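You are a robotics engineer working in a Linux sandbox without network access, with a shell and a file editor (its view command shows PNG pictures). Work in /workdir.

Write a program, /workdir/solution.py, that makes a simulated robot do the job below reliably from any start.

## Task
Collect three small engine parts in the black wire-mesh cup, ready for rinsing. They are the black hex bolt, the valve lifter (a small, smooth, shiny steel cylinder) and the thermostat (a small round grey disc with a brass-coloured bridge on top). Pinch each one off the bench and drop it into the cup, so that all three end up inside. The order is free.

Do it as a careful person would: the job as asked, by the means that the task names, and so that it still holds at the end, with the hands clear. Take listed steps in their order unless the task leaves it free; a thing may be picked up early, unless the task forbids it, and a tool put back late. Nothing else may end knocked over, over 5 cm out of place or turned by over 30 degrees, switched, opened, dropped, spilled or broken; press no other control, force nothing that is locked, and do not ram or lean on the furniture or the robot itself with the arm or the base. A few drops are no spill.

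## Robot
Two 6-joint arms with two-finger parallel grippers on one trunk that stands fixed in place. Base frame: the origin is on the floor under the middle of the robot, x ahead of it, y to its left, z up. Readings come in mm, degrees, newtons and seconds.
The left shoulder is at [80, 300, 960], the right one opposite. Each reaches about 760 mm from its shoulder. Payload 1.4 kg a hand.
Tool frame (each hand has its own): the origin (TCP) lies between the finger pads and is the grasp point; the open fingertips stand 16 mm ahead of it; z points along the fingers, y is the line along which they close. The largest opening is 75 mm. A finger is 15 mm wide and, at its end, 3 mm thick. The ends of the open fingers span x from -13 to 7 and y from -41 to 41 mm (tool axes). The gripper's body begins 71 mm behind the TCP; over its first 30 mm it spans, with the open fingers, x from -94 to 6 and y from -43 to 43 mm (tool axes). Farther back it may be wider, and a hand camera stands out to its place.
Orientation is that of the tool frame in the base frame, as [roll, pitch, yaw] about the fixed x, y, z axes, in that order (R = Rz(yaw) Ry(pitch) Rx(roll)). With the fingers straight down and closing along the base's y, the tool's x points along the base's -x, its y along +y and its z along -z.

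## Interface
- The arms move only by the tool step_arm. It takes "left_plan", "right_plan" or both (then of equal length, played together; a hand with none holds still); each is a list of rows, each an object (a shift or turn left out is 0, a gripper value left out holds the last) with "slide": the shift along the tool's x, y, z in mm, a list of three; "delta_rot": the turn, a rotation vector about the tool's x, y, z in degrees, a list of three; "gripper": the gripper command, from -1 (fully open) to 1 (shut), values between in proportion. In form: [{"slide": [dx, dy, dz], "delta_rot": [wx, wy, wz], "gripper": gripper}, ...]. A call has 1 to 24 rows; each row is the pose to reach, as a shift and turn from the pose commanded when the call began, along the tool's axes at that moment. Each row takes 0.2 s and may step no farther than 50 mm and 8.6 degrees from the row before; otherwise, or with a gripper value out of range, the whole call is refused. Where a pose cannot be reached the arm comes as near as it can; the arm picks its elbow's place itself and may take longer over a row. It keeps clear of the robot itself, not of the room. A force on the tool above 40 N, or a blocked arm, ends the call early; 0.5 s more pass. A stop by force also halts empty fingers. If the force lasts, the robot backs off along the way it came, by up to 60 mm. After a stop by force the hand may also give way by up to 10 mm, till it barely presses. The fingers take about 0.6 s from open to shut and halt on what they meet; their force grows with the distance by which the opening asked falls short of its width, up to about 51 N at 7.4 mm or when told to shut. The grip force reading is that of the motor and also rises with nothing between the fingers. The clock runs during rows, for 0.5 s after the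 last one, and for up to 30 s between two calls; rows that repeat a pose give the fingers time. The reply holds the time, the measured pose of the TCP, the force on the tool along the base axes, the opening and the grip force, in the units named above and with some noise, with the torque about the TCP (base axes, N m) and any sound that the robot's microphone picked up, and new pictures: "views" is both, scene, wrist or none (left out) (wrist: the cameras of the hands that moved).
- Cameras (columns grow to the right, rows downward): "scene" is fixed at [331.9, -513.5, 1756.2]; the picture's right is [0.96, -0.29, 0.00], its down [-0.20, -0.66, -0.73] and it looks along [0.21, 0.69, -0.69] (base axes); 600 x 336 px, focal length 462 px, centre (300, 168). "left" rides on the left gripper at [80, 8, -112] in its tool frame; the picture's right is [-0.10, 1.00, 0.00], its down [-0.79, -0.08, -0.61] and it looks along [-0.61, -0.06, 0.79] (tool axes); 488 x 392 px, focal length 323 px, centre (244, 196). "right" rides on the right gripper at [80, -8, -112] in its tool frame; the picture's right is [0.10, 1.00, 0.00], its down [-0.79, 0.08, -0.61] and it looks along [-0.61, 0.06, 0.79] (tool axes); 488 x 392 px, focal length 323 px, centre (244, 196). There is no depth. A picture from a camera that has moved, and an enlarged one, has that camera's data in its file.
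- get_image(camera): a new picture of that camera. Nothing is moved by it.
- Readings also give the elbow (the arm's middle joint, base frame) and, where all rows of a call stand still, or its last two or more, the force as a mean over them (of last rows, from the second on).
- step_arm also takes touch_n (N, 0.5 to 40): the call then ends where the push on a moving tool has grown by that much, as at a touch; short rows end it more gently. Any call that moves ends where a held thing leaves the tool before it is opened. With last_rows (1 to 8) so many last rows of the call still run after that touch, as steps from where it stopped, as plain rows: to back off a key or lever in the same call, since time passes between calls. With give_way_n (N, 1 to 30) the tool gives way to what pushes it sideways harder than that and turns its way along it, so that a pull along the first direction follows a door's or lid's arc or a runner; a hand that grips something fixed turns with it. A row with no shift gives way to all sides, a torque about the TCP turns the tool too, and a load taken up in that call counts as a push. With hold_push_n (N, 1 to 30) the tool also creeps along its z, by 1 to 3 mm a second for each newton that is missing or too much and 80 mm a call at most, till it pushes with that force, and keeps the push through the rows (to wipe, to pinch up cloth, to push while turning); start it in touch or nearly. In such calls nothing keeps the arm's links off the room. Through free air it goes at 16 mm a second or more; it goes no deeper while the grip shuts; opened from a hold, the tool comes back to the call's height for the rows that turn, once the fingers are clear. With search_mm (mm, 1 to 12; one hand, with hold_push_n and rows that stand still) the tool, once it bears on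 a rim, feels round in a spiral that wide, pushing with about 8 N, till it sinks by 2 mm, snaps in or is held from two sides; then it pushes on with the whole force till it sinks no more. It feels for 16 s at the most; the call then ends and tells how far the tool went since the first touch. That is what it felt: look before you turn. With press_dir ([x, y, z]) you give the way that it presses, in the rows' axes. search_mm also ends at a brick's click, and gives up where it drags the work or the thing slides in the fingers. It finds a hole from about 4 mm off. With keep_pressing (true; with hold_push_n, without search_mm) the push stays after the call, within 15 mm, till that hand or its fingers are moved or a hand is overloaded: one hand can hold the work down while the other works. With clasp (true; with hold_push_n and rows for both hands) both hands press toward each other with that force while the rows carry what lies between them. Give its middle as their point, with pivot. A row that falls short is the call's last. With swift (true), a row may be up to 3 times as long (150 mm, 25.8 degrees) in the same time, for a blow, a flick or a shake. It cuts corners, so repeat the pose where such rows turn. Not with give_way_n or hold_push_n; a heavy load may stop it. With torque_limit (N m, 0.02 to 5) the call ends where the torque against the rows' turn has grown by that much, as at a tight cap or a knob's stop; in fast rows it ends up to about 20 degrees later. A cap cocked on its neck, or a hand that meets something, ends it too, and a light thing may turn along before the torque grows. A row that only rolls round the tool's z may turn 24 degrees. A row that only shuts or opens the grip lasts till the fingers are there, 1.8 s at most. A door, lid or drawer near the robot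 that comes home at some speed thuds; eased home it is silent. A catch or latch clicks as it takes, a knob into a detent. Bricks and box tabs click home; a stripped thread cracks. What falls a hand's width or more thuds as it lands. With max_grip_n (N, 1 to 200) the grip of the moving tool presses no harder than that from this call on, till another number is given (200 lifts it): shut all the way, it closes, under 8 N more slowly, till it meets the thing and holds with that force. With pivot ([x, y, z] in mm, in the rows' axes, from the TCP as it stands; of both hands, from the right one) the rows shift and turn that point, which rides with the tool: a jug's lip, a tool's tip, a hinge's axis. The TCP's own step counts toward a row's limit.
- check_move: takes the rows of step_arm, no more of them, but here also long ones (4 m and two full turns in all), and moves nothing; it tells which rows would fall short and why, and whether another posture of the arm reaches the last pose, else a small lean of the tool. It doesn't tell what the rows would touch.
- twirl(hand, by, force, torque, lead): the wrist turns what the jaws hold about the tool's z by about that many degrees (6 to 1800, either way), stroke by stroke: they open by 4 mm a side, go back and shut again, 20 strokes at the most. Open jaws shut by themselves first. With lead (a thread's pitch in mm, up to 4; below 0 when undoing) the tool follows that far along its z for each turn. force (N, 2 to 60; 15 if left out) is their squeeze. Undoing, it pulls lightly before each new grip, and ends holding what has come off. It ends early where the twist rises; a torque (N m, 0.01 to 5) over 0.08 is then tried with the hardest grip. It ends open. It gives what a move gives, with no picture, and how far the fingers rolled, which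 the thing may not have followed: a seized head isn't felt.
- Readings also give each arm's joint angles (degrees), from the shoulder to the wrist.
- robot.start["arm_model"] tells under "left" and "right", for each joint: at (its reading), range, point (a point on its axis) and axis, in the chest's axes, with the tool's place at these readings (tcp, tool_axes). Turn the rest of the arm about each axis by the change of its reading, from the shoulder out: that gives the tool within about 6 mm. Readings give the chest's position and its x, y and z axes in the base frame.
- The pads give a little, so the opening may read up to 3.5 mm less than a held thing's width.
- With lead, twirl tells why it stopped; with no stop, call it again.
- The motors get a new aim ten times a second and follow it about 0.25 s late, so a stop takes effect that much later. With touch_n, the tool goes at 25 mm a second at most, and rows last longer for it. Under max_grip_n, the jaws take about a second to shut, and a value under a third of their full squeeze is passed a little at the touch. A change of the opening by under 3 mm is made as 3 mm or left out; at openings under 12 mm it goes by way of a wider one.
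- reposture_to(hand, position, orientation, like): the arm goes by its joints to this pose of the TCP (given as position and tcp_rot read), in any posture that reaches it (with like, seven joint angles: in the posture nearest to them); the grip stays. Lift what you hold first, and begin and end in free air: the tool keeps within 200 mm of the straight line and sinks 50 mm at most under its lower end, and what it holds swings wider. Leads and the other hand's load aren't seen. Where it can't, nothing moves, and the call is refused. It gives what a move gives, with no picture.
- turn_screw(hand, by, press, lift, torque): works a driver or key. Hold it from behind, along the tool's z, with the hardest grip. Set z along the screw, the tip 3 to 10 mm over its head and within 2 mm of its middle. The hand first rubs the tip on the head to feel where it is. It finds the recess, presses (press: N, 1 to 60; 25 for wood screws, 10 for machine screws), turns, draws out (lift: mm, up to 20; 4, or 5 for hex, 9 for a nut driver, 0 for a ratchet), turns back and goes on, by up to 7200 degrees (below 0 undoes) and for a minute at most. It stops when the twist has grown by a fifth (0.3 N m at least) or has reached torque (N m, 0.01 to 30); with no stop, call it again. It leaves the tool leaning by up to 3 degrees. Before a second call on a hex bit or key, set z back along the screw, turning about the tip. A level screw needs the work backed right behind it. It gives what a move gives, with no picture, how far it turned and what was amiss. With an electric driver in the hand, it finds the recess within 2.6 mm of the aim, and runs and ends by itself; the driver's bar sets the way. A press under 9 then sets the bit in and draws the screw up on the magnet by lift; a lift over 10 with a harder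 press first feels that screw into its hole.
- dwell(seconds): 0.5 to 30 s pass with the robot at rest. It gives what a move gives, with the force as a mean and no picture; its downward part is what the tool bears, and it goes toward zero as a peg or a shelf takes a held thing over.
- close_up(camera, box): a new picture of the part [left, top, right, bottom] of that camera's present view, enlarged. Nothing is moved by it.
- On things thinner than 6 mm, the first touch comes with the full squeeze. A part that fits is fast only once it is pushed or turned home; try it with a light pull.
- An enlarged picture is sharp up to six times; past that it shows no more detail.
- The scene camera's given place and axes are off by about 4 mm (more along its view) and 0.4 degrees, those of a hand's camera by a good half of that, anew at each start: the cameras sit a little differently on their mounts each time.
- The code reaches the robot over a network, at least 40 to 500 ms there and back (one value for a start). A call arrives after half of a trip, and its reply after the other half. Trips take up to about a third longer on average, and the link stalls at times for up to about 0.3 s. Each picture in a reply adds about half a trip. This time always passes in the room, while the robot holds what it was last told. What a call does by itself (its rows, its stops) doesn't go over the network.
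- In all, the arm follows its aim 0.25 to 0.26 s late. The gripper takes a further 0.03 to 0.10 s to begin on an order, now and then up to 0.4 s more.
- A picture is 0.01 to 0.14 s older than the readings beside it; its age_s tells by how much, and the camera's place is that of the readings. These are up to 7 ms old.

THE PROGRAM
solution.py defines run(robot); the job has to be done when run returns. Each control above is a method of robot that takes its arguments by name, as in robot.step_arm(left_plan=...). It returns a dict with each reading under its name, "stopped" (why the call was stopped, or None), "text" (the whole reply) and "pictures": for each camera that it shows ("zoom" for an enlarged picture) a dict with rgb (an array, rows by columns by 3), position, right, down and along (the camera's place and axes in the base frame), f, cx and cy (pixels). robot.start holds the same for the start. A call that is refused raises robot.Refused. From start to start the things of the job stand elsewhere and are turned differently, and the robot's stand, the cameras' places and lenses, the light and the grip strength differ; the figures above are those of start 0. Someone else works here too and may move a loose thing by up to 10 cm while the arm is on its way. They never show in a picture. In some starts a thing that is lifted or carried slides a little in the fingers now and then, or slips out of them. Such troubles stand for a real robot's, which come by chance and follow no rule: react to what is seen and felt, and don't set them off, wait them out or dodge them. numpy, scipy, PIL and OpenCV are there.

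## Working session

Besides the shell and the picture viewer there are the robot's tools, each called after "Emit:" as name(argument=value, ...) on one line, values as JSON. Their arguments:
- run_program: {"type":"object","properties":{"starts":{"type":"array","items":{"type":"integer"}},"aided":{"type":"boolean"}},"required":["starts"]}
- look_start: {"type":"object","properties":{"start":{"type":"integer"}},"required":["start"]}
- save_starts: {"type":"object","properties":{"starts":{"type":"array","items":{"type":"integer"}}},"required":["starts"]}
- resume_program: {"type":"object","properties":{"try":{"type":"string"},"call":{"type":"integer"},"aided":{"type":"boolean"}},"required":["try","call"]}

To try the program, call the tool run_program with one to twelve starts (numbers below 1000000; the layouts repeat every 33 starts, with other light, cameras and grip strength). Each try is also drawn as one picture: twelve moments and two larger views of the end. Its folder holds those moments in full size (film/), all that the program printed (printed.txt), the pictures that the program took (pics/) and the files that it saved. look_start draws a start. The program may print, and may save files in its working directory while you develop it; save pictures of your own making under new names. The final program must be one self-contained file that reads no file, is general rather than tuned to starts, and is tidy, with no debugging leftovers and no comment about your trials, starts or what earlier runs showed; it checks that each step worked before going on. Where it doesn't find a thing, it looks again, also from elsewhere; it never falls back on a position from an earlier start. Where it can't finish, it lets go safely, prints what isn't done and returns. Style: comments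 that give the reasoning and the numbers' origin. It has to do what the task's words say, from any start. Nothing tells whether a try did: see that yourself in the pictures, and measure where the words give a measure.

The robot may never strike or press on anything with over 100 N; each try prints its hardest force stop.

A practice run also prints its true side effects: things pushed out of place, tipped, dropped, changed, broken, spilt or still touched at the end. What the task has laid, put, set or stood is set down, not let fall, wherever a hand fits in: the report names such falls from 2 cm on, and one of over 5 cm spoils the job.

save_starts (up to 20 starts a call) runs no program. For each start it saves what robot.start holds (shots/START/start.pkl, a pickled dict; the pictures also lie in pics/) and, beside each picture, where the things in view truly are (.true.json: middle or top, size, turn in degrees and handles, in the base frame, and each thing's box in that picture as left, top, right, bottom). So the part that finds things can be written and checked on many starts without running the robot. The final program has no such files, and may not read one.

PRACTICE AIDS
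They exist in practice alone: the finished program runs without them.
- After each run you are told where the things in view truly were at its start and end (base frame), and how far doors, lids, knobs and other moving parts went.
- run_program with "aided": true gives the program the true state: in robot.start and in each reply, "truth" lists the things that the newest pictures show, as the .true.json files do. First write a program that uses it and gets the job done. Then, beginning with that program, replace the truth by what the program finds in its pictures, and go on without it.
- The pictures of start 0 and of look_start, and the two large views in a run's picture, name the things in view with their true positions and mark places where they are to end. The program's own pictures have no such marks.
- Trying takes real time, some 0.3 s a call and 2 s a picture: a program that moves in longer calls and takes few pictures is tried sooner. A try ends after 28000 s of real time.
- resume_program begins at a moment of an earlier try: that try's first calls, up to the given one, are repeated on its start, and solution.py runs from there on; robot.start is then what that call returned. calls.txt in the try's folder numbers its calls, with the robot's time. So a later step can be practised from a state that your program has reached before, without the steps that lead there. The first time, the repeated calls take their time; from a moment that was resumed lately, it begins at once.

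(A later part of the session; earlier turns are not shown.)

```bash
cd /workdir; cat > dev/ov.py <<'E'
import pickle,json,sys,numpy as np,cv2
ims=[]
for s in [12,13,14,15,16,17,18,19]+list(range(20,35))+[50]:
    d=pickle.load(open(f'shots/{s}/start.pkl','rb'))
    t=json.load(open(f'shots/{s}/pics/000_scene.true.json'))['things']
    c=d['pictures']['scene']
    if s>=20 or s==17:
      print(s,'cam',c['position'],c['f'],'L',d['left_position'],'R',d['right_position'],d['right_tcp_rot'])
      print('    ',[(o['name'][-6:],[int(x) for x in o['centre']],int(o['yaw'])) for o in t if o['name'] not in('oil filter','ball bearing','rocker arm')])
    im=c['rgb'].copy(); cv2.putText(im,str(s),(5,20),0,0.7,(255,255,0),2)
    ims.append(im)
for k in range(0,24,12):
    a=ims[k:k+12]
    cv2.imwrite(f'dev/ov{k}.png',np.vstack([np.hstack(a[i:i+3]) for i in (0,3,6,9)])[...,::-1])
E
python3 dev/ov.py
```

```text
17 cam [   58.3 -1288.4  1994.9] 461.6 L [396.3, 300.0, 885.6] R [157.3, -537.7, 980.6] [179.5, -1.0, 179.9]
     [('x bolt', [543, -517, 907], -70), ('en pot', [712, -497, 946], -115), ('lifter', [502, -295, 921], -37), ('mostat', [348, -529, 908], -101), ('r pump', [475, -666, 944], -139)]
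20 cam [1003.2  -64.6 1750.6] 461.6 L [398.0, 300.3, 886.2] R [393.4, -301.0, 884.8] [179.7, -0.8, -179.9]
     [('x bolt', [522, -106, 903], 109), ('en pot', [609, 62, 942], 87), ('lifter', [512, 94, 917], -105), ('mostat', [526, -335, 903], 40), ('g gear', [585, 220, 905], -101), ('r pump', [705, -227, 939], -98), ('m head', [801, 402, 988], -100)]
21 cam [ 322.3 -466.3 1780.2] 415.2 L [396.4, 302.6, 885.2] R [396.1, -300.7, 884.4] [179.5, -0.2, 179.9]
     [('x bolt', [529, 29, 904], -81), ('en pot', [769, 149, 943], 120), ('lifter', [624, 220, 918], 42), ('mostat', [528, -148, 904], 2), ('g gear', [567, 300, 906], -93), ('r pump', [702, -96, 940], -90), ('m head', [757, 508, 989], -93)]
22 cam [ 241.   530.7 1705.9] 370.9 L [397.1, 301.1, 884.9] R [393.9, -297.8, 884.4] [179.7, -0.8, -179.5]
     [('x bolt', [570, 123, 918], 143), ('en pot', [767, 134, 957], -80), ('lifter', [478, 155, 932], 129), ('mostat', [483, -45, 918], 173), ('g gear', [538, 265, 920], -95), ('m head', [733, 469, 1003], -94), ('r pump', [705, -74, 954], -92)]
23 cam [  50.8 -571.6 2088. ] 440.6 L [393.4, 299.9, 888.7] R [302.6, -300.8, 884.1] [-179.7, -0.6, -179.8]
     [('x bolt', [517, -77, 905], -35), ('en pot', [771, 59, 944], 30), ('lifter', [539, 8, 919], -145), ('mostat', [549, -263, 906], -4), ('g gear', [542, 219, 907], -97), ('m head', [746, 414, 990], -97)]
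24 cam [ 645.8  696.9 1522.2] 461.6 L [396.0, 299.6, 886.5] R [393.0, -299.7, 884.2] [179.6, -0.9, -179.9]
     [('x bolt', [540, -38, 901], 104), ('en pot', [650, 121, 940], 110), ('lifter', [525, 83, 915], -67), ('mostat', [531, -265, 901], -66), ('g gear', [550, 243, 903], -94), ('r pump', [666, -155, 937], -91), ('m head', [744, 448, 986], -94)]
25 cam [ 562.8 -717.  1581.7] 461.6 L [396.8, 297.4, 885.3] R [396.6, -300.3, 884.3] [179.5, -0.1, 180.0]
     [('x bolt', [498, 114, 911], -125), ('en pot', [812, 233, 950], -89), ('lifter', [510, 247, 925], -4), ('mostat', [589, 105, 912], 86), ('g gear', [524, 389, 913], -88), ('m head', [696, 613, 996], -88)]
26 cam [ -24.5  636.1 1996.4] 461.6 L [306.7, 301.1, 885.0] R [396.6, -303.2, 884.3] [-179.6, 0.0, -179.9]
     [('x bolt', [511, -64, 905], 72), ('en pot', [710, 85, 944], -177), ('lifter', [546, 52, 919], 18), ('mostat', [526, -231, 905], -43), ('g gear', [515, 221, 907], -87), ('r pump', [690, -158, 941], -84), ('m head', [682, 449, 990], -86)]
27 cam [  58.  -543.4 1929.8] 287.6 L [397.7, 303.1, 886.1] R [239.5, -607.0, 886.8] [-179.0, 0.0, 179.8]
     [('x bolt', [483, -265, 911], 109), ('en pot', [785, -101, 950], -40), ('lifter', [586, -144, 925], 38), ('mostat', [566, -342, 911], 96), ('g gear', [575, 55, 913], -100), ('m head', [790, 239, 996], -100)]
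28 cam [1076.5  222.6 1771.9] 424.3 L [302.2, 300.0, 886.0] R [396.2, -300.6, 884.0] [179.6, -0.1, -180.0]
     [('x bolt', [486, 146, 913], 41), ('en pot', [763, 169, 952], 35), ('lifter', [569, 201, 927], -148), ('mostat', [571, -4, 914], 144), ('g gear', [510, 343, 915], -88), ('r pump', [728, -83, 950], -85)]
29 cam [ 756.4  742.1 1596.4] 461.6 L [307.5, 300.4, 885.3] R [397.5, -299.5, 884.1] [-179.6, 0.1, -179.5]
     [('x bolt', [520, 47, 916], 166), ('en pot', [811, 148, 955], 22), ('lifter', [505, 192, 930], 87), ('mostat', [521, -73, 916], -79), ('g gear', [521, 321, 918], -89), ('r pump', [732, -129, 952], -86)]
30 cam [ 277.9 -454.8 1834.8] 461.6 L [396.5, 299.9, 885.0] R [306.7, -300.4, 884.6] [-179.7, 0.3, -179.6]
     [('x bolt', [678, 90, 914], 67), ('en pot', [794, 99, 953], 115), ('lifter', [562, 241, 928], -82), ('mostat', [546, 9, 915], -163), ('g gear', [557, 336, 916], -97), ('m head', [762, 530, 999], -97)]
31 cam [1076.6 -515.6 1513. ] 461.6 L [397.6, 302.9, 887.3] R [398.6, -299.4, 886.0] [179.7, 0.6, -179.8]
     [('x bolt', [525, 98, 903], 157), ('en pot', [736, 88, 942], 45), ('lifter', [632, 214, 917], 140), ('mostat', [515, -113, 904], -132), ('g gear', [551, 242, 905], -98), ('r pump', [736, -169, 940], -95), ('m head', [757, 435, 988], -97)]
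32 cam [ 103.5  745.7 1977.1] 461.6 L [397.2, 298.4, 884.7] R [397.0, -299.8, 884.1] [-179.5, 0.0, -179.4]
     [('x bolt', [595, 91, 905], -98), ('en pot', [811, 176, 944], 71), ('lifter', [648, 151, 919], 110), ('mostat', [601, -157, 905], 164), ('g gear', [567, 307, 907], -87), ('m head', [735, 534, 990], -87)]
33 cam [ 746.6 -618.  1678.9] 461.6 L [392.2, 301.0, 891.2] R [396.7, -300.5, 884.0] [179.5, 0.0, -179.9]
     [('x bolt', [534, 74, 917], -103), ('en pot', [790, 161, 956], -115), ('lifter', [639, 113, 931], -22), ('mostat', [529, -90, 918], 1), ('g gear', [531, 291, 919], -90), ('m head', [709, 509, 1002], -90), ('r pump', [725, -51, 954], -87)]
34 cam [ 916.5  704.9 1935. ] 461.6 L [397.3, 297.7, 885.5] R [397.4, -302.5, 884.3] [-179.7, 0.2, -179.9]
     [('x bolt', [594, -35, 910], -39), ('en pot', [556, 115, 950], 43), ('lifter', [521, 194, 925], 80), ('mostat', [581, -190, 911], 18), ('g gear', [571, 274, 913], -89), ('r pump', [726, -112, 947], -86), ('m head', [746, 495, 996], -89)]
50 cam [  587.9 -1369.9  1941.3] 461.6 L [396.6, 298.9, 885.3] R [159.4, -536.9, 980.1] [179.2, -0.3, 179.9]
     [('x bolt', [543, -517, 902], -70), ('en pot', [712, -497, 941], -115), ('lifter', [502, -295, 916], -37), ('mostat', [348, -529, 903], -101), ('r pump', [475, -666, 939], -139)]
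```

View /workdir/dev/ov0.png

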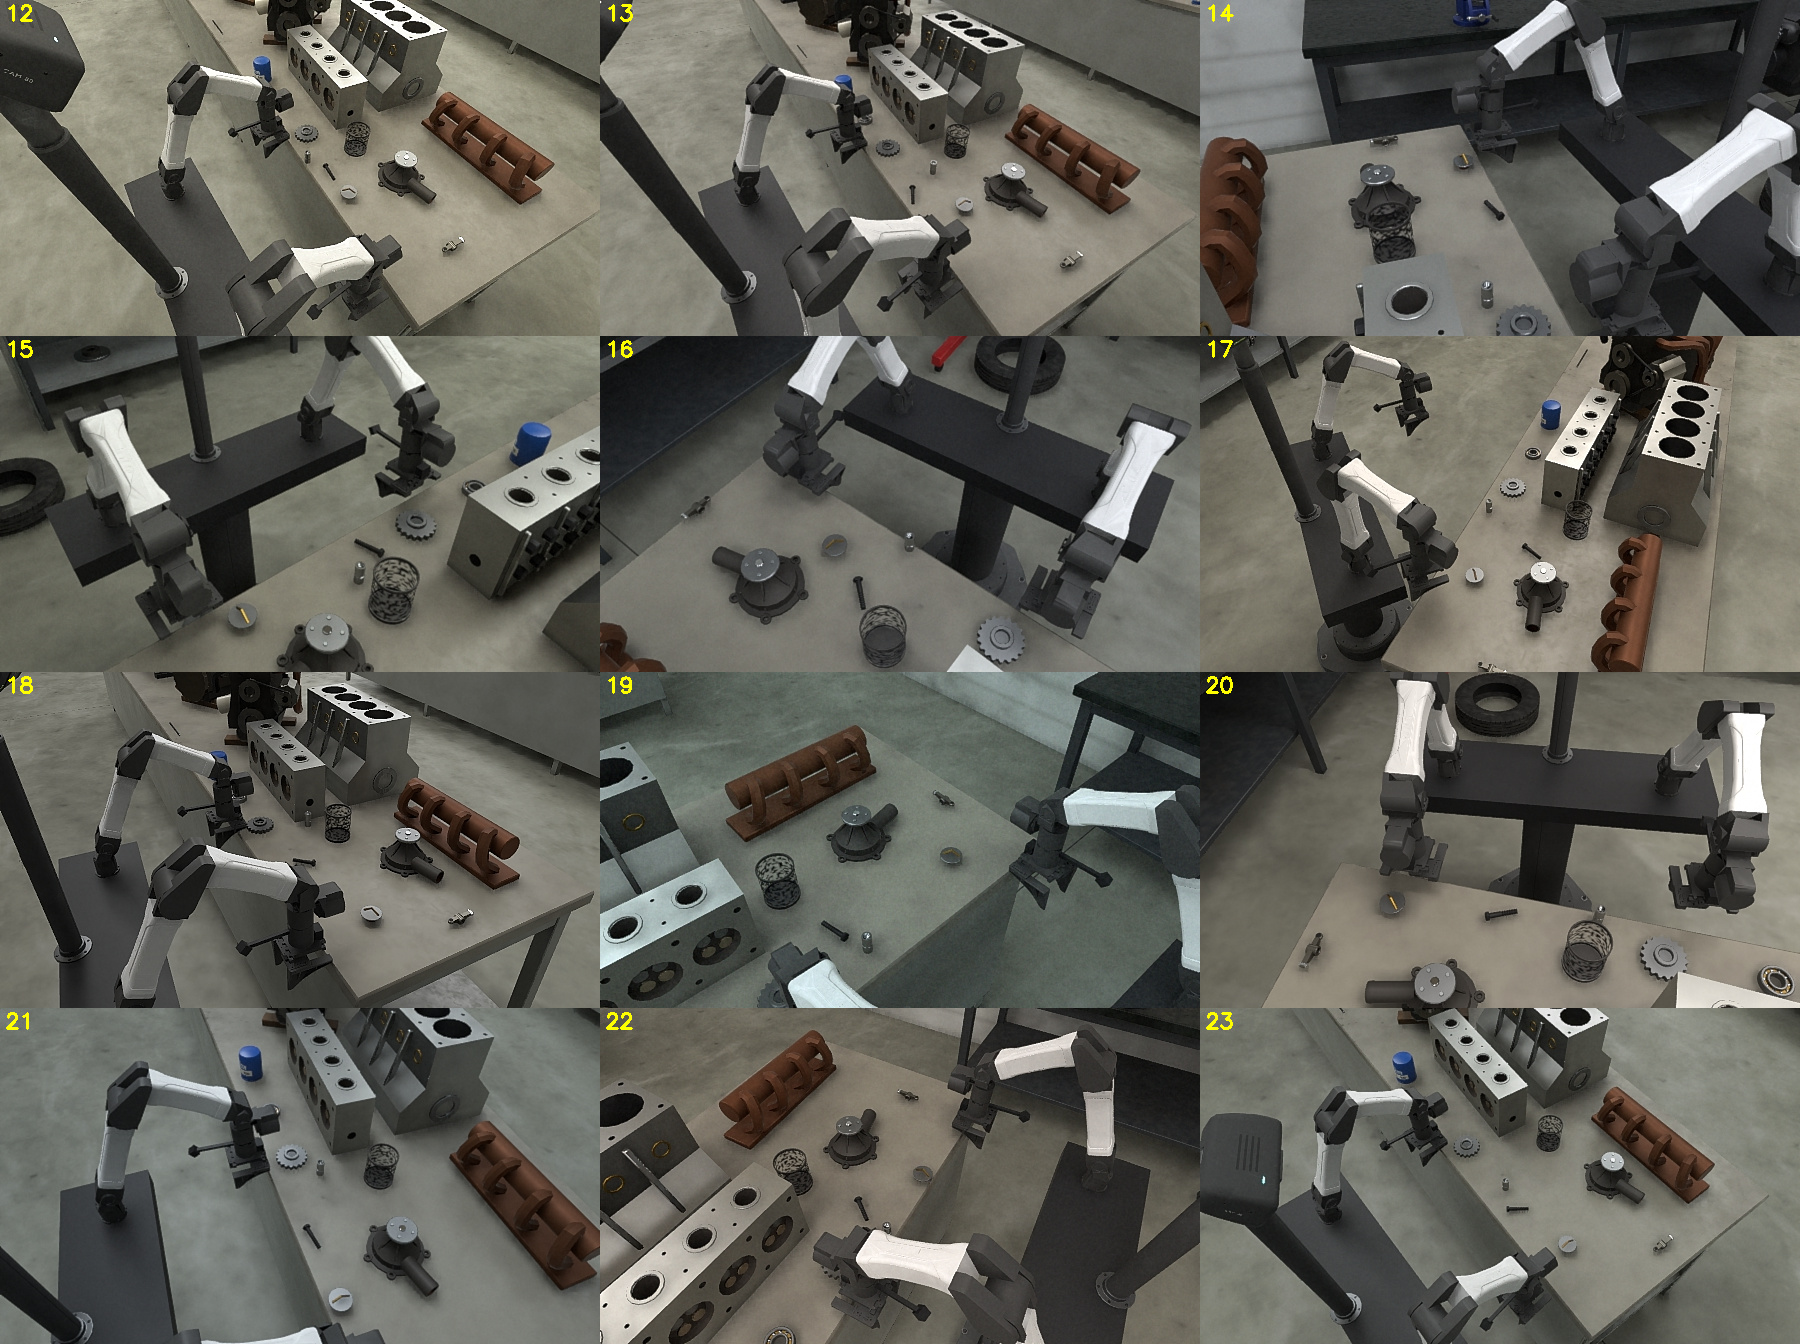

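View /workdir/dev/ov12.png

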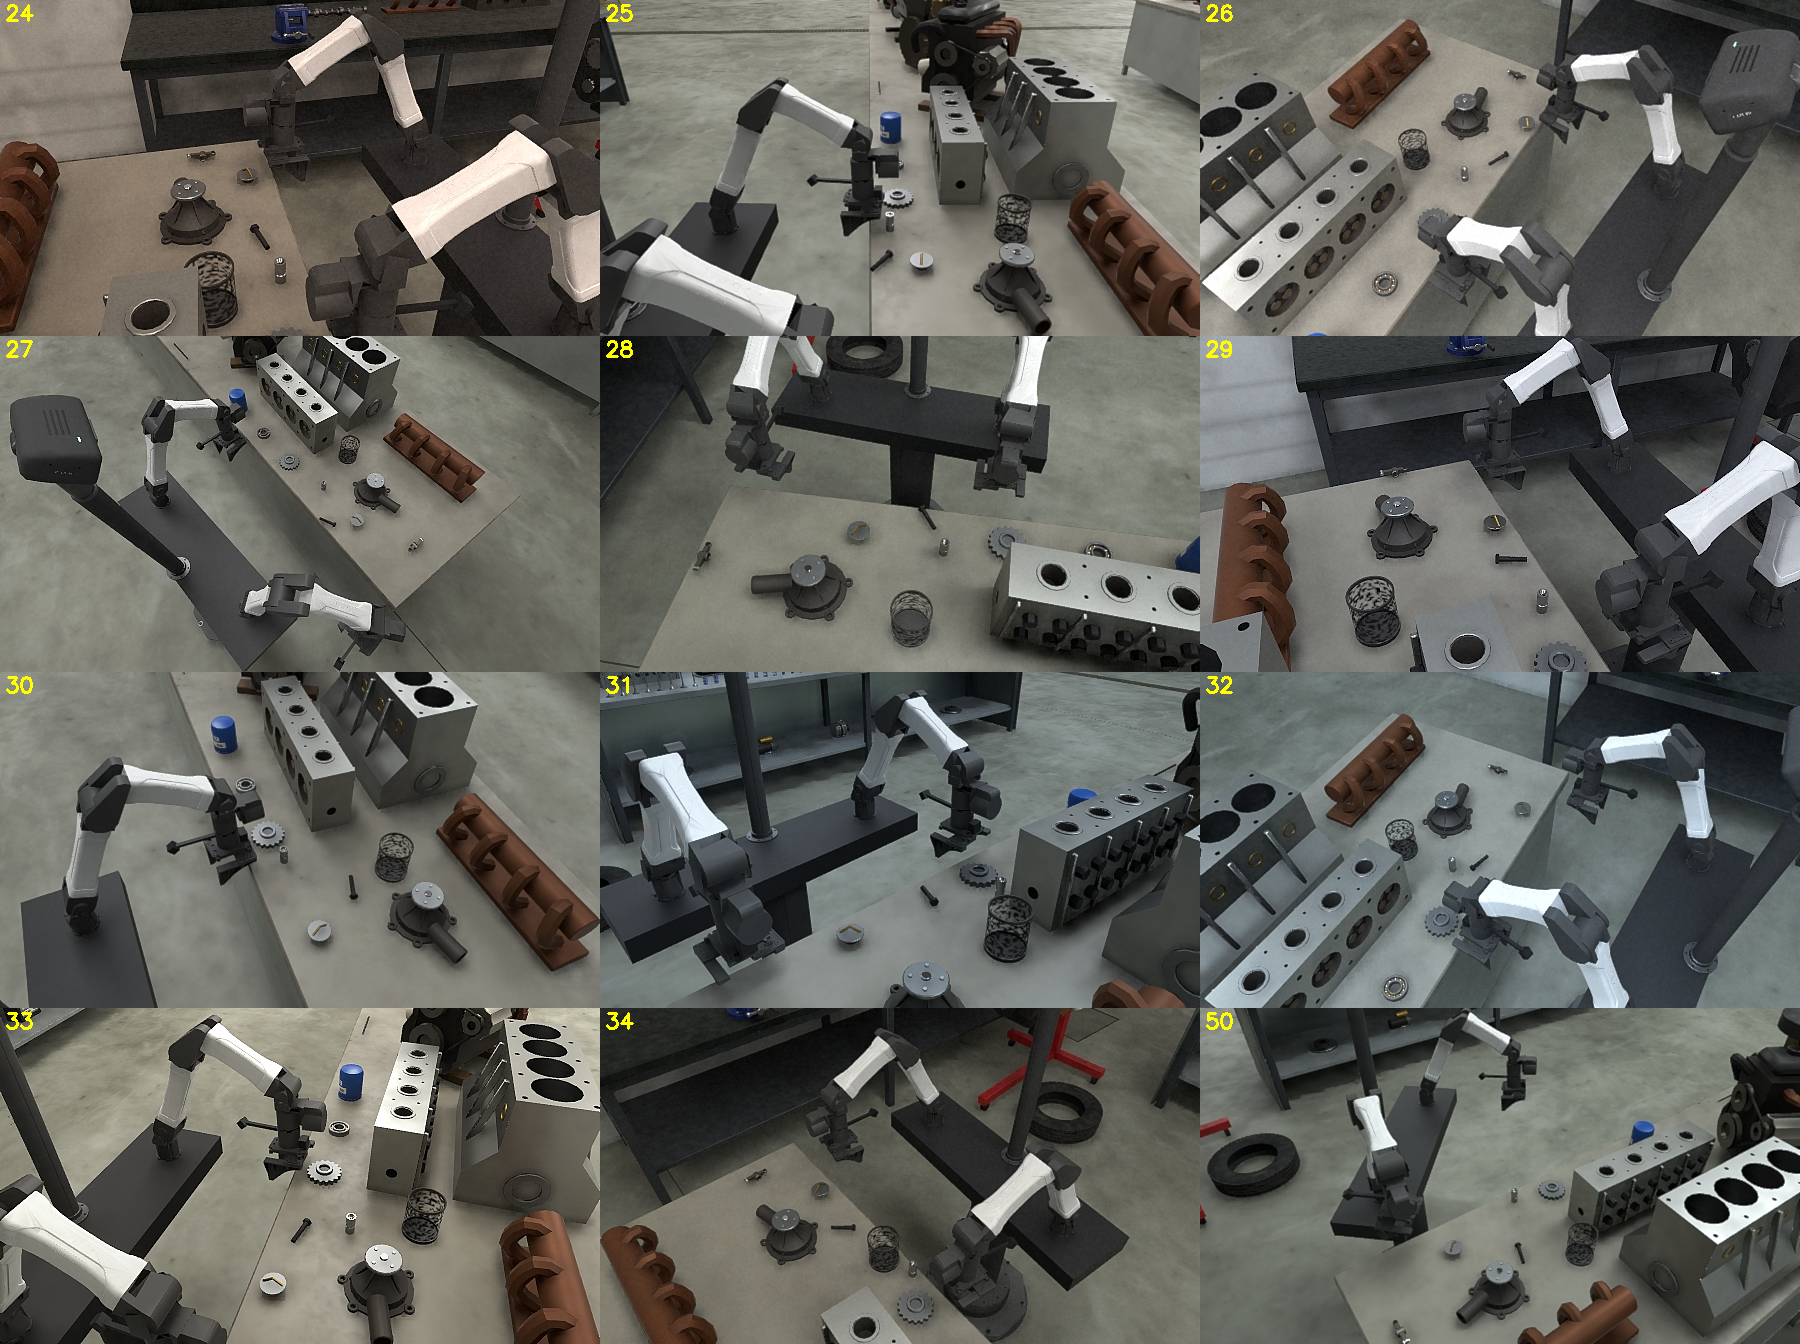

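```bash
cd /workdir; cat > dev/kin0.py <<'E'
import pickle,numpy as np
from scipy.spatial.transform import Rotation as Rot
np.set_printoptions(precision=2,suppress=True,linewidth=150)
for s in (0,2,17):
  d=pickle.load(open(f'shots/{s}/start.pkl','rb'))
  for h in ('left','right'):
    m=d['arm_model'][h]
    q=np.array([0,0,0,90,0,90,0.])
    R=np.eye(3);t=np.zeros(3)
    print(s,h,m['at'])
    for i in range(7):
        if i==2: continue
        a=np.array(m['axis'][i]);p=np.array(m['point'][i])
        print('  ',i,R@p+t,R@a)
        Ri=Rot.from_rotvec(a/np.linalg.norm(a)*np.radians(q[i]-m['at'][i])).as_matrix()
        t=R@(p-Ri@p)+t;R=R@Ri
    print('   tcp',R@m['tcp']+t,(R@np.array(m['tool_axes']).T).T.ravel())
E
python3 dev/kin0.py
```

```text
0 left [0.08, 26.36, 0.0, 92.36, 62.27, 89.66, -0.25]
   0 [ 60.  300.  -40.9] [ 0.  0. -1.]
   1 [ 80.   299.93   0.  ] [0. 1. 0.]
   3 [ 79.96 299.99 264.04] [ 0.  1. -0.]
   4 [324.96 300.03 324.05] [ 0.  1. -0.]
   5 [398.99 299.99 363.54] [-0. -0.  1.]
   6 [434.28 300.04 324.04] [-1. -0. -0.]
   tcp [565.26 299.96 280.1 ] [ 0. -0. -1. -0.  1. -0.  1.  0.  0.]
0 right [-0.25, 26.79, 0.0, 93.4, 59.82, 89.55, -0.37]
   0 [  60.  -300.   -40.9] [0. 0. 1.]
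   1 [  80.   -300.01    0.  ] [-0.  1.  0.]
   3 [  79.99 -300.    264.04] [-0.  1. -0.]
   4 [ 324.99 -299.95  323.97] [-0.  1. -0.]
   5 [ 398.98 -299.97  363.48] [ 0.  0. -1.]
   6 [ 434.29 -300.02  323.99] [1. 0. 0.]
   tcp [ 565.3  -299.94  280.  ] [ 0.  0. -1. -0.  1.  0.  1.  0.  0.]
2 left [-0.32, 26.65, 0.0, 93.3, 59.87, 89.94, -0.23]
   0 [ 60.  300.  -40.9] [ 0.  0. -1.]
   1 [ 80.   299.99   0.  ] [-0.  1.  0.]
   3 [ 79.97 299.93 264.04] [-0.  1.  0.]
   4 [324.98 299.97 323.96] [-0.  1.  0.]
   5 [399.   299.95 363.52] [0. 0. 1.]
   6 [434.28 300.01 324.01] [-1. -0.  0.]
   tcp [565.24 300.02 280.  ] [-0. -0. -1. -0.  1. -0.  1.  0. -0.]
2 right [-0.05, 8.03, 0.0, 118.46, 54.21, 89.6, -0.3]
   0 [  60.  -300.   -40.9] [0. 0. 1.]
   1 [  80.   -299.98    0.  ] [0. 1. 0.]
   3 [  80.02 -299.95  263.99] [0. 1. 0.]
   4 [ 324.95 -299.95  324.01] [0. 1. 0.]
   5 [ 398.97 -300.01  363.52] [ 0.  0. -1.]
   6 [ 434.25 -300.    324.04] [ 1. -0.  0.]
   tcp [ 565.3  -300.03  280.04] [ 0. -0. -1.  0.  1. -0.  1. -0.  0.]
17 left [-0.21, 26.63, 0.0, 93.27, 60.16, 89.45, -0.34]
   0 [ 60.  300.  -40.9] [ 0.  0. -1.]
   1 [ 80.   300.03   0.  ] [-0.  1.  0.]
   3 [ 79.97 299.98 263.99] [-0.  1.  0.]
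   4 [325.01 299.99 323.92] [-0.  1.  0.]
   5 [398.97 300.05 363.4 ] [0. 0. 1.]
   6 [434.32 300.04 323.93] [-1. -0.  0.]
   tcp [565.27 300.03 279.86] [-0.  0. -1. -0.  1.  0.  1.  0. -0.]
17 right [-58.92, 1.82, 0.0, 102.82, 76.33, 90.6, -58.84]
   0 [  60.  -300.   -40.9] [0. 0. 1.]
   1 [  79.96 -300.01    0.  ] [0. 1. 0.]
   3 [  80.01 -299.95  264.03] [0. 1. 0.]
   4 [ 325.02 -299.95  324.01] [0. 1. 0.]
   5 [ 398.96 -300.01  363.52] [ 0.  0. -1.]
   6 [ 434.34 -299.98  323.99] [ 1. -0.  0.]
   tcp [ 565.34 -300.01  280.  ] [ 0.  0. -1. -0.  1. -0.  1. -0.  0.]
```

```bash
cd /workdir; cat > dev/base.py <<'E'
import numpy as np, pickle, cv2, time
from scipy.spatial.transform import Rotation as Rot
np.set_printoptions(precision=1,suppress=True,linewidth=170)
SIDE={'left':1,'right':-1}
def rot(axis,deg): return Rot.from_euler(axis,deg,degrees=True).as_matrix()
FWD=np.array([[0,0,1],[0,1,0],[-1,0,0.]])
def tool(az,tilt,roll=0): return rot('z',az)@rot('y',90-tilt)@FWD@rot('z',roll)
def ik(h,p,R):
    s=SIDE[h]
    w=p-44*R[:,0]-166.3*R[:,2]-[60,300*s,960]
    az=np.degrees(np.arctan2(w[1],w[0]))
    M=rot('z',-az)@R@FWD.T
    pitch,yaw,roll=Rot.from_matrix(M).as_euler('YZX',degrees=True)
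    r=np.hypot(w[0],w[1])-20-74*np.cos(np.radians(pitch)); z=w[2]+74*np.sin(np.radians(pitch))
    d=np.hypot(r,z)
    a,b=264,252.24
    dd=min(d,a+b-1e-6)
    q1=90-np.degrees(np.arctan2(z,r)+np.arccos((a*a+dd*dd-b*b)/(2*a*dd)))
    q3=180-np.degrees(np.arccos((a*a+b*b-dd*dd)/(2*a*b)))+13.76
    return np.array([-s*az,q1,0,q3,pitch-q1-q3+90,90+s*yaw,-s*roll]),d
def pose(r,h): return np.array(r[h+'_position']),rot('xyz',r[h+'_tcp_rot'])
def proj(c,P):
    d=np.asarray(P,float)-c['position']; z=d@c['along']
    return np.stack([c['cx']+c['f']*(d@c['right'])/z,c['cy']+c['f']*(d@c['down'])/z],-1)
class Log:
    def __init__(s,robot):
        s.robot=robot; s.log=[('start',{},robot.start)]; s.last=robot.start; s.Refused=robot.Refused; s.start=robot.start
    def __getattr__(s,n):
        def f(**k):
            r=getattr(s.robot,n)(**k); s.log.append((n,k,r))
            if 'left_position' in r: s.last=r
            return r
        return f
    def save(s): pickle.dump(s.log,open('log.pkl','wb'))
class Arm:
    def __init__(s,rb,h):
        s.rb=rb;s.h=h;s.p,s.R=pose(rb.last,h)
    def go(s,p,R=None,g=None,step=30,hold=1,**k):
        p=np.array(p,float); R=s.R if R is None else R
        dp=s.R.T@(p-s.p); w=Rot.from_matrix(s.R.T@R).as_rotvec(degrees=True)
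        n=int(max(1,np.ceil(np.linalg.norm(dp)/step),np.ceil(np.linalg.norm(w)/6)))
        n=min(n,24-hold)
        rows=[{'slide':(dp*t).tolist(),'delta_rot':(w*t).tolist()} for t in list(np.arange(1,n+1)/n)+[1]*hold]
        if g is not None:
            for r in rows:r['gripper']=g
        r=s.rb.step_arm(**{s.h+'_plan':rows},**k)
        s.p,s.R=p,R
        mp,mR=pose(r,s.h)
        print(len(s.rb.log)-1,s.h,'cmd',p,'err',mp-p,Rot.from_matrix(mR@R.T).as_rotvec(degrees=True),'F',r[s.h+'_wrist_force'],'w',r[s.h+'_grip_width'],r[s.h+'_gripper_force'],r['stopped'],'q',r[s.h+'_joint angles'],ik(s.h,mp,mR)[1].round())
        return r
def zoom(rb,P,half=50,cam='scene'):
    c=rb.start['pictures']['scene']; u,v=proj(c,P)
    u=np.clip(u,half,600-half);v=np.clip(v,half*.56,336-half*.56)
    return rb.close_up(camera=cam,box=[int(u-half),int(v-half*.56),int(u+half),int(v+half*.56)])
E
cat > dev/e1.py <<'E'
def run(robot):
    rb=Log(robot)
    try:
        T={o['name']:np.array(o['centre']) for o in robot.start['truth']} if isinstance(robot.start['truth'],list) else None
        print(robot.start['truth'])
        for n in ('hex bolt','pen pot','gummed valve lifter','thermostat'):
            r=zoom(rb,T[n])
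        print(r['text'],r.keys(),{k:(v if k!='rgb' else v.shape) for k,v in r['pictures']['zoom'].items()}); print(r['truth'])
        r=rb.close_up(camera='scene',box=[170,100,290,220]); print(r['text'],r['pictures']['zoom']['rgb'].shape)
        r=rb.check_move(left_plan=[{'slide':[0,0,-100]},{'slide':[-500,0,-100]}]);print(r)
        a=Arm(rb,'left')
        r=a.go(a.p+[0,0,130]);print(r['text'])
        r=a.go([480,220,1050],tool(-15,15),views='both');print(r['text']);print(r['truth'])
        zoom(rb,a.p+[0,0,80],110)
        for n,tl in (('hex bolt',20),('gummed valve lifter',35)):
            P=T[n]; az=np.degrees(np.arctan2(P[1]-300,P[0]-60)); R=tool(az,tl)
            for d in (140,70):
                a.go(P-d*R[:,2],R,views='wrist')
                zoom(rb,a.p)
            r=rb.close_up(camera='left',box=[122,30,366,226]); print(r['text'],r['pictures']['zoom']['rgb'].shape)
            a.go(P-140*R[:,2],R)
        P=T['pen pot']; az=np.degrees(np.arctan2(P[1]-300,P[0]-60))
        a.go([600,230,1100],tool(az,40),views='wrist');zoom(rb,a.p)
        a.go([700,220,1090],tool(az,65),views='wrist',g=1);zoom(rb,a.p)
        a.go([P[0],P[1],1060],tool(az,85),views='both');zoom(rb,a.p);zoom(rb,a.p+[-80,0,0],110)
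        a.go([P[0],P[1],1060],tool(az,85),views='wrist',g=0,hold=4)
        a.go([550,250,1100],tool(az,30),views='wrist',g=-1)
    finally: rb.save()
E
cat dev/base.py dev/e1.py > solution.py; python3 -c "
exec(open('dev/base.py').read())
for s in (0,17,27):
  d=pickle.load(open(f'shots/{s}/start.pkl','rb'))
  for h in SIDE: print(ik(h,*pose(d,h)),d[h+'_joint angles'])
print(ik('left',np.array([787,211,1060.]),tool(-7,85)),ik('left',np.array([700,220,1090.]),tool(-7,65)),ik('left',np.array([600,230,1100.]),tool(-7,40)),ik('left',np.array([550,250,1100.]),tool(-7,30)),ik('left',np.array([480,220,1050.]),tool(-15,15)))
"
```

```text
(array([ 0.1, 26.4,  0. , 92.3, 62.3, 89.7, -0.2]), np.float64(399.7903459799163)) [0.1, 26.4, 0.0, 92.4, 62.3, 89.7, -0.2]
(array([-0.3, 26.8,  0. , 93.4, 59.8, 89.5, -0.4]), np.float64(396.58774078167596)) [-0.2, 26.8, 0.0, 93.4, 59.8, 89.5, -0.4]
(array([-0.3, 26.7,  0. , 93.2, 60.2, 89.4, -0.4]), np.float64(397.01486419288165)) [-0.2, 26.6, 0.0, 93.3, 60.2, 89.4, -0.3]
(array([-58.9,   1.8,   0. , 102.8,  76.3,  90.6, -58.8]), np.float64(368.14776880429235)) [-58.9, 1.8, 0.0, 102.8, 76.3, 90.6, -58.8]
(array([-0.3, 26.6,  0. , 93.1, 60.1, 90.4, -0.4]), np.float64(397.4395346021853)) [-0.3, 26.6, 0.0, 93.1, 60.0, 90.4, -0.4]
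(array([-53.7,  25.7,   0. ,  94.4,  59.1,  90.6, -53.5]), np.float64(393.6936668454568)) [-53.7, 25.7, 0.0, 94.4, 59.1, 90.6, -53.5]
(array([ 7. , 59. ,  0. , 38.2, -2.2, 90. , -0. ]), np.float64(504.54196673640035)) (array([ 7.2, 45.8,  0. , 37.8, 31.5, 90.1,  0.1]), np.float64(504.94883041028953)) (array([ 7.4, 48.9,  0. , 13.8, 77.3, 90.3,  0.3]), np.float64(535.8977966857096)) (array([ 5.7, 46.5,  0. , 13.8, 89.7, 89.4, -1.1]), np.float64(538.0380203120533)) (array([10.8, 41.8,  0. , 29.2, 94.1, 88.9, -4.1]), np.float64(511.5693959859852))
```

```bash
cd /workdir; python3 -c "
exec(open('dev/base.py').read())
import json
rs=range(300,790,30)
print('     ',*['%3d'%r for r in rs])
for z in (1250,1200,1150,1100,1060,1030,1000,970,940,910):
  o=[]
  for r in rs:
    for t in range(-10,130):
      q,d=ik('left',np.array([60+r,300,z]),tool(0,t))
      if d<512 and abs(q[4])<86: o.append('%3d'%t);break
    else:o.append('  -')
  print('%5d'%z,*o)
for s in range(33):
  t={o['name']:np.array(o['centre']) for o in json.load(open(f'shots/{s}/pics/000_scene.true.json'))['things']}
  N=('hex bolt','gummed valve lifter','thermostat','pen pot')
  print(s,[(n[-6:],int(np.hypot(*(t[n][:2]-[60,300]))),int(np.hypot(*(t[n][:2]-[60,-300])))) for n in N],'to cup',[int(np.hypot(*(t[n]-t['pen pot'])[:2])) for n in N[:3]])
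"
```

```text
      300 330 360 390 420 450 480 510 540 570 600 630 660 690 720 750 780
 1250  50  50  51  54  57  60  64  67  72  76  81  87  93 102   -   -   -
 1200  40  40  41  43  46  50  54  58  62  67  72  78  84  92 102   -   -
 1150  29  30  31  33  35  39  44  49  54  59  64  69  76  83  92 109   -
 1100  19  20  21  23  26  30  35  40  45  51  56  62  68  75  84  96   -
 1060  10  12  14  16  19  23  28  34  39  45  51  57  63  70  78  90   -
 1030   4   6   8  11  14  18  23  29  35  41  47  53  59  67  75  86   -
 1000  -3   0   2   6   9  13  19  25  31  37  43  50  56  63  72  82   -
  970  -9  -6  -3   1   5   9  14  21  28  34  40  47  53  61  69  80   -
  940 -10 -10  -8  -4   1   5  11  18  24  31  37  44  51  58  67  77   -
  910 -10 -10 -10  -8  -3   2   8  15  21  28  35  41  48  56  65  76   -
0 [('x bolt', 502, 633), ('lifter', 592, 739), ('mostat', 576, 532), ('en pot', 732, 888)] to cup [270, 158, 362]
1 [('x bolt', 630, 596), ('lifter', 473, 675), ('mostat', 715, 532), ('en pot', 529, 646)] to cup [154, 86, 306]
2 [('x bolt', 691, 626), ('lifter', 525, 548), ('mostat', 753, 456), ('en pot', 749, 753)] to cup [129, 244, 383]
3 [('x bolt', 585, 610), ('lifter', 445, 656), ('mostat', 670, 601), ('en pot', 673, 852)] to cup [253, 239, 320]
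4 [('x bolt', 601, 635), ('lifter', 519, 731), ('mostat', 718, 578), ('en pot', 678, 773)] to cup [137, 176, 282]
5 [('x bolt', 532, 654), ('lifter', 505, 596), ('mostat', 634, 455), ('en pot', 646, 754)] to cup [122, 171, 345]
6 [('x bolt', 527, 712), ('lifter', 409, 712), ('mostat', 527, 606), ('en pot', 684, 863)] to cup [169, 276, 257]
7 [('x bolt', 518, 649), ('lifter', 473, 685), ('mostat', 692, 497), ('en pot', 674, 733)] to cup [156, 217, 300]
8 [('x bolt', 452, 587), ('lifter', 527, 604), ('mostat', 643, 493), ('en pot', 716, 756)] to cup [265, 196, 280]
9 [('x bolt', 643, 661), ('lifter', 532, 614), ('mostat', 750, 570), ('en pot', 673, 801)] to cup [159, 191, 368]
10 [('x bolt', 633, 665), ('lifter', 559, 598), ('mostat', 710, 625), ('en pot', 737, 786)] to cup [126, 205, 189]
11 [('x bolt', 619, 607), ('lifter', 548, 572), ('mostat', 738, 433), ('en pot', 616, 670)] to cup [76, 100, 380]
12 [('x bolt', 531, 585), ('lifter', 466, 619), ('mostat', 584, 524), ('en pot', 650, 732)] to cup [154, 184, 214]
13 [('x bolt', 546, 504), ('lifter', 621, 631), ('mostat', 703, 546), ('en pot', 730, 771)] to cup [271, 142, 266]
14 [('x bolt', 584, 515), ('lifter', 570, 725), ('mostat', 724, 468), ('en pot', 751, 739)] to cup [229, 222, 322]
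15 [('x bolt', 512, 611), ('lifter', 589, 609), ('mostat', 694, 470), ('en pot', 660, 683)] to cup [148, 82, 278]
16 [('x bolt', 654, 618), ('lifter', 518, 502), ('mostat', 671, 526), ('en pot', 665, 720)] to cup [118, 222, 239]
17 [('x bolt', 949, 529), ('lifter', 741, 442), ('mostat', 877, 367), ('en pot', 1029, 681)] to cup [170, 291, 365]
18 [('x bolt', 600, 632), ('lifter', 641, 820), ('mostat', 810, 599), ('en pot', 717, 812)] to cup [179, 114, 381]
19 [('x bolt', 579, 722), ('lifter', 513, 644), ('mostat', 734, 571), ('en pot', 725, 871)] to cup [161, 244, 404]
20 [('x bolt', 615, 501), ('lifter', 496, 599), ('mostat', 787, 467), ('en pot', 598, 657)] to cup [189, 102, 405]
21 [('x bolt', 541, 572), ('lifter', 569, 767), ('mostat', 647, 492), ('en pot', 724, 839)] to cup [268, 161, 382]
22 [('x bolt', 539, 662), ('lifter', 442, 617), ('mostat', 545, 493), ('en pot', 726, 829)] to cup [197, 289, 335]
23 [('x bolt', 592, 508), ('lifter', 560, 569), ('mostat', 745, 490), ('en pot', 750, 796)] to cup [288, 237, 391]
24 [('x bolt', 587, 546), ('lifter', 513, 602), ('mostat', 735, 472), ('en pot', 616, 724)] to cup [193, 130, 403]
25 [('x bolt', 475, 602), ('lifter', 453, 708), ('mostat', 563, 666), ('en pot', 754, 921)] to cup [335, 302, 257]
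26 [('x bolt', 579, 509), ('lifter', 545, 600), ('mostat', 706, 471), ('en pot', 684, 755)] to cup [248, 167, 365]
27 [('x bolt', 705, 424), ('lifter', 688, 548), ('mostat', 817, 507), ('en pot', 828, 751)] to cup [343, 203, 325]
28 [('x bolt', 452, 616), ('lifter', 518, 714), ('mostat', 594, 590), ('en pot', 715, 845)] to cup [277, 196, 258]
29 [('x bolt', 524, 576), ('lifter', 457, 663), ('mostat', 593, 513), ('en pot', 766, 874)] to cup [308, 309, 364]
30 [('x bolt', 652, 730), ('lifter', 505, 738), ('mostat', 566, 575), ('en pot', 761, 835)] to cup [116, 272, 263]
31 [('x bolt', 506, 612), ('lifter', 578, 769), ('mostat', 614, 491), ('en pot', 708, 779)] to cup [211, 163, 298]
32 [('x bolt', 574, 662), ('lifter', 606, 741), ('mostat', 708, 559), ('en pot', 761, 889)] to cup [232, 164, 393]
```

```bash
cd /workdir; python3 - <<'E'
s=open('dev/e1.py').read()
a=s.index("        r=a.go(a.p+[0,0,130])"); b=s.index("    finally")
s=s[:a]+'''        r=a.go(a.p+[0,0,130],tool(0,15));print(r['text'])
        r=a.go([460,220,1080],tool(-15,28),views='both');print(r['text']);print(r['truth'])
        zoom(rb,a.p+[0,0,80],110)
        for n,tl in (('hex bolt',26),('gummed valve lifter',40)):
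            P=T[n]; az=np.degrees(np.arctan2(P[1]-300,P[0]-60)); R=tool(az,tl)
            for d in (130,60):
                a.go(P-d*R[:,2],R,views='wrist')
                zoom(rb,a.p)
            zoom(rb,a.p+[-80,0,40],80)
            r=rb.close_up(camera='left',box=[122,30,366,226]); print(r['text'],r['pictures']['zoom']['rgb'].shape)
            a.go(P-140*R[:,2],R)
        P=T['pen pot']; az=np.degrees(np.arctan2(P[1]-300,P[0]-60))
        a.go([600,230,1100],tool(az,48),views='wrist');zoom(rb,a.p)
        a.go([700,220,1090],tool(az,65),views='wrist',g=1);zoom(rb,a.p)
        a.go([P[0],P[1],1070],tool(az,85),views='both');zoom(rb,a.p);zoom(rb,a.p+[-80,0,0],110)
        a.go([P[0],P[1],1070],tool(az,85),views='wrist',g=0,hold=4)
        a.go([550,250,1100],tool(az,45),views='wrist',g=-1)
'''+s[b:]
open('dev/e1.py','w').write(s)
E
cat dev/base.py dev/e1.py > solution.py
```

```text
(no output)
```

Emit:
run_program(starts=[0], aided=true)

```text
start 0: the program ran to its end; ended at 24 s after 32 calls; force stops 0; side effects: none; picture: runs/003_start0/film.png
truly, at the start (base frame, mm): hex bolt middle [531.0, 124.0, 911.0], turned -103.0 degrees; pen pot middle [787.0, 211.0, 950.0], turned -115.0 degrees; gummed valve lifter middle [636.0, 163.0, 925.0], turned -22.0 degrees; thermostat middle [525.0, -40.0, 912.0], turned 1.0 degrees; timing gear middle [527.0, 341.0, 913.0], turned -90.0 degrees; ball bearing middle [516.0, 548.0, 910.0], turned -88.0 degrees; twin-cam head middle [706.0, 559.0, 996.0], turned -90.0 degrees; water pump middle [722.0, -1.0, 948.0], turned -87.0 degrees
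truly, at the end (base frame, mm): hex bolt middle [531.0, 124.0, 911.0], turned -103.0 degrees; pen pot middle [787.0, 211.0, 950.0], turned -115.0 degrees; gummed valve lifter middle [636.0, 163.0, 925.0], turned -22.0 degrees; thermostat middle [525.0, -40.0, 912.0], turned 1.0 degrees; timing gear middle [527.0, 341.0, 913.0], turned -90.0 degrees; water pump middle [722.0, -1.0, 948.0], turned -87.0 degrees; ball bearing middle [516.0, 548.0, 910.0], turned -88.0 degrees; twin-cam head middle [706.0, 559.0, 996.0], turned -90.0 degrees
27.0, 341.0, 913.0], 'size': [87.0, 87.0, 24.0], 'yaw': -90.0, 'tilt': 0, 'foot_top_z': [901.0, 925.0]}, {'name': 'rocker arm', 'centre': [707.0, -246.0, 912.0], 'size': [75.0, 22.0, 21.0], 'yaw': 4.0, 'tilt': 0, 'foot_top_z': [901.0, 922.0]}, {'name': 'water pump', 'centre': [722.0, -1.0, 948.0], 'size': [214.0, 157.0, 93.0], 'yaw': -87.0, 'tilt': 0, 'foot_top_z': [901.0, 994.0]}, {'name': 'ball bearing', 'centre': [516.0, 548.0, 910.0], 'size': [62.0, 59.0, 17.0], 'yaw': -88.0, 'tilt': 0, 'foot_top_z': [901.0, 918.0]}, {'name': 'twin-cam head', 'centre': [706.0, 559.0, 996.0], 'size': [480.0, 130.0, 190.0], 'yaw': -90.0, 'tilt': 0, 'foot_top_z': [901.0, 1091.0]}]
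10 left cmd [ 477.6  143.9 1027.8] err [-2.8  1.9  1.6] [-0.   0.1 -0.4] F [-6.5, 2.6, -3.6] w 75.0 0.1 None q [20.3, 25.6, 0.0, 62.8, 65.7, 89.7, -0.4] 470.0
12 left cmd [506.4 133.2 964.9] err [-0.4 -0.   6.9] [-0.3 -0.5 -0.3] F [1.4, -0.2, 1.5] w 75.0 0.2 None q [20.5, 31.1, 0.0, 68.0, 54.3, 89.8, -0.2] 460.0
2.00 times; it has an f, cx and cy of its own (392, 488, 3)
16 left cmd [ 473.5  145.5 1036.8] err [ 1.5  0.1 -4.3] [-0.   0.2 -0.4] F [2.6, -0.5, -0.3] w 75.0 0.0 None q [20.3, 26.1, 0.0, 61.4, 66.8, 89.7, -0.4] 472.0
17 left cmd [ 554.7  182.3 1024.6] err [-2.1  0.2  5.4] [-0.1 -0.2 -0.1] F [-0.6, -0.6, 1.1] w 75.0 0.0 None q [13.4, 26.2, 0.0, 67.3, 46.3, 90.0, 0.0] 461.0
19 left cmd [598.5 171.9 971. ] err [-5.4  0.2  1.3] [0.1 0.7 0. ] F [-7.6, 1.0, -2.1] w 75.0 0.1 None q [13.5, 36.8, 0.0, 63.6, 40.2, 90.0, 0.1] 468.0
2.00 times; it has an f, cx and cy of its own (392, 488, 3)
23 left cmd [ 548.5  183.8 1032.2] err [ 3.2 -1.6 -0.7] [-0.1 -0.3 -0.1] F [6.1, -1.9, 2.1] w 75.0 0.0 None q [13.5, 26.0, 0.0, 67.3, 46.4, 90.0, 0.0] 461.0
24 left cmd [ 600.  230. 1100.] err [-1.4 -0.2  3.3] [-0.1 -0.6 -0.2] F [-6.1, -0.2, -5.0] w 75.0 0.0 None q [7.5, 34.2, 0.0, 41.9, 55.3, 90.3, 0.2] 501.0
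26 left cmd [ 700.  220. 1090.] err [-4.  -0.5  0.8] [-0.   0.4 -0. ] F [-6.1, 0.8, -2.5] w 0.0 39.6 None q [7.2, 44.7, 0.0, 39.2, 31.6, 90.2, 0.2] 504.0
28 left cmd [ 787.  211. 1070.] err [-2.8 -1.5  1.7] [-0.1  0.4 -0. ] F [-8.8, 1.0, -1.5] w 0.0 39.6 None q [7.2, 58.9, 0.0, 35.4, 1.2, 90.2, 0.2] 507.0
31 left cmd [ 787.  211. 1070.] err [-3.  -2.   1.8] [-0.1  0.4 -0. ] F [-2.5, 0.8, -0.3] w 38.0 0.0 None q [7.2, 58.8, 0.0, 35.4, 1.2, 90.3, 0.2] 507.0
32 left cmd [ 550.  250. 1100.] err [ 2.4 -2.2 -7.9] [0.1 0.6 0. ] F [1.2, 0.0, -1.0] w 75.0 0.1 None q [5.9, 23.1, 0.0, 59.2, 53.3, 89.3, -0.8] 476.0
```

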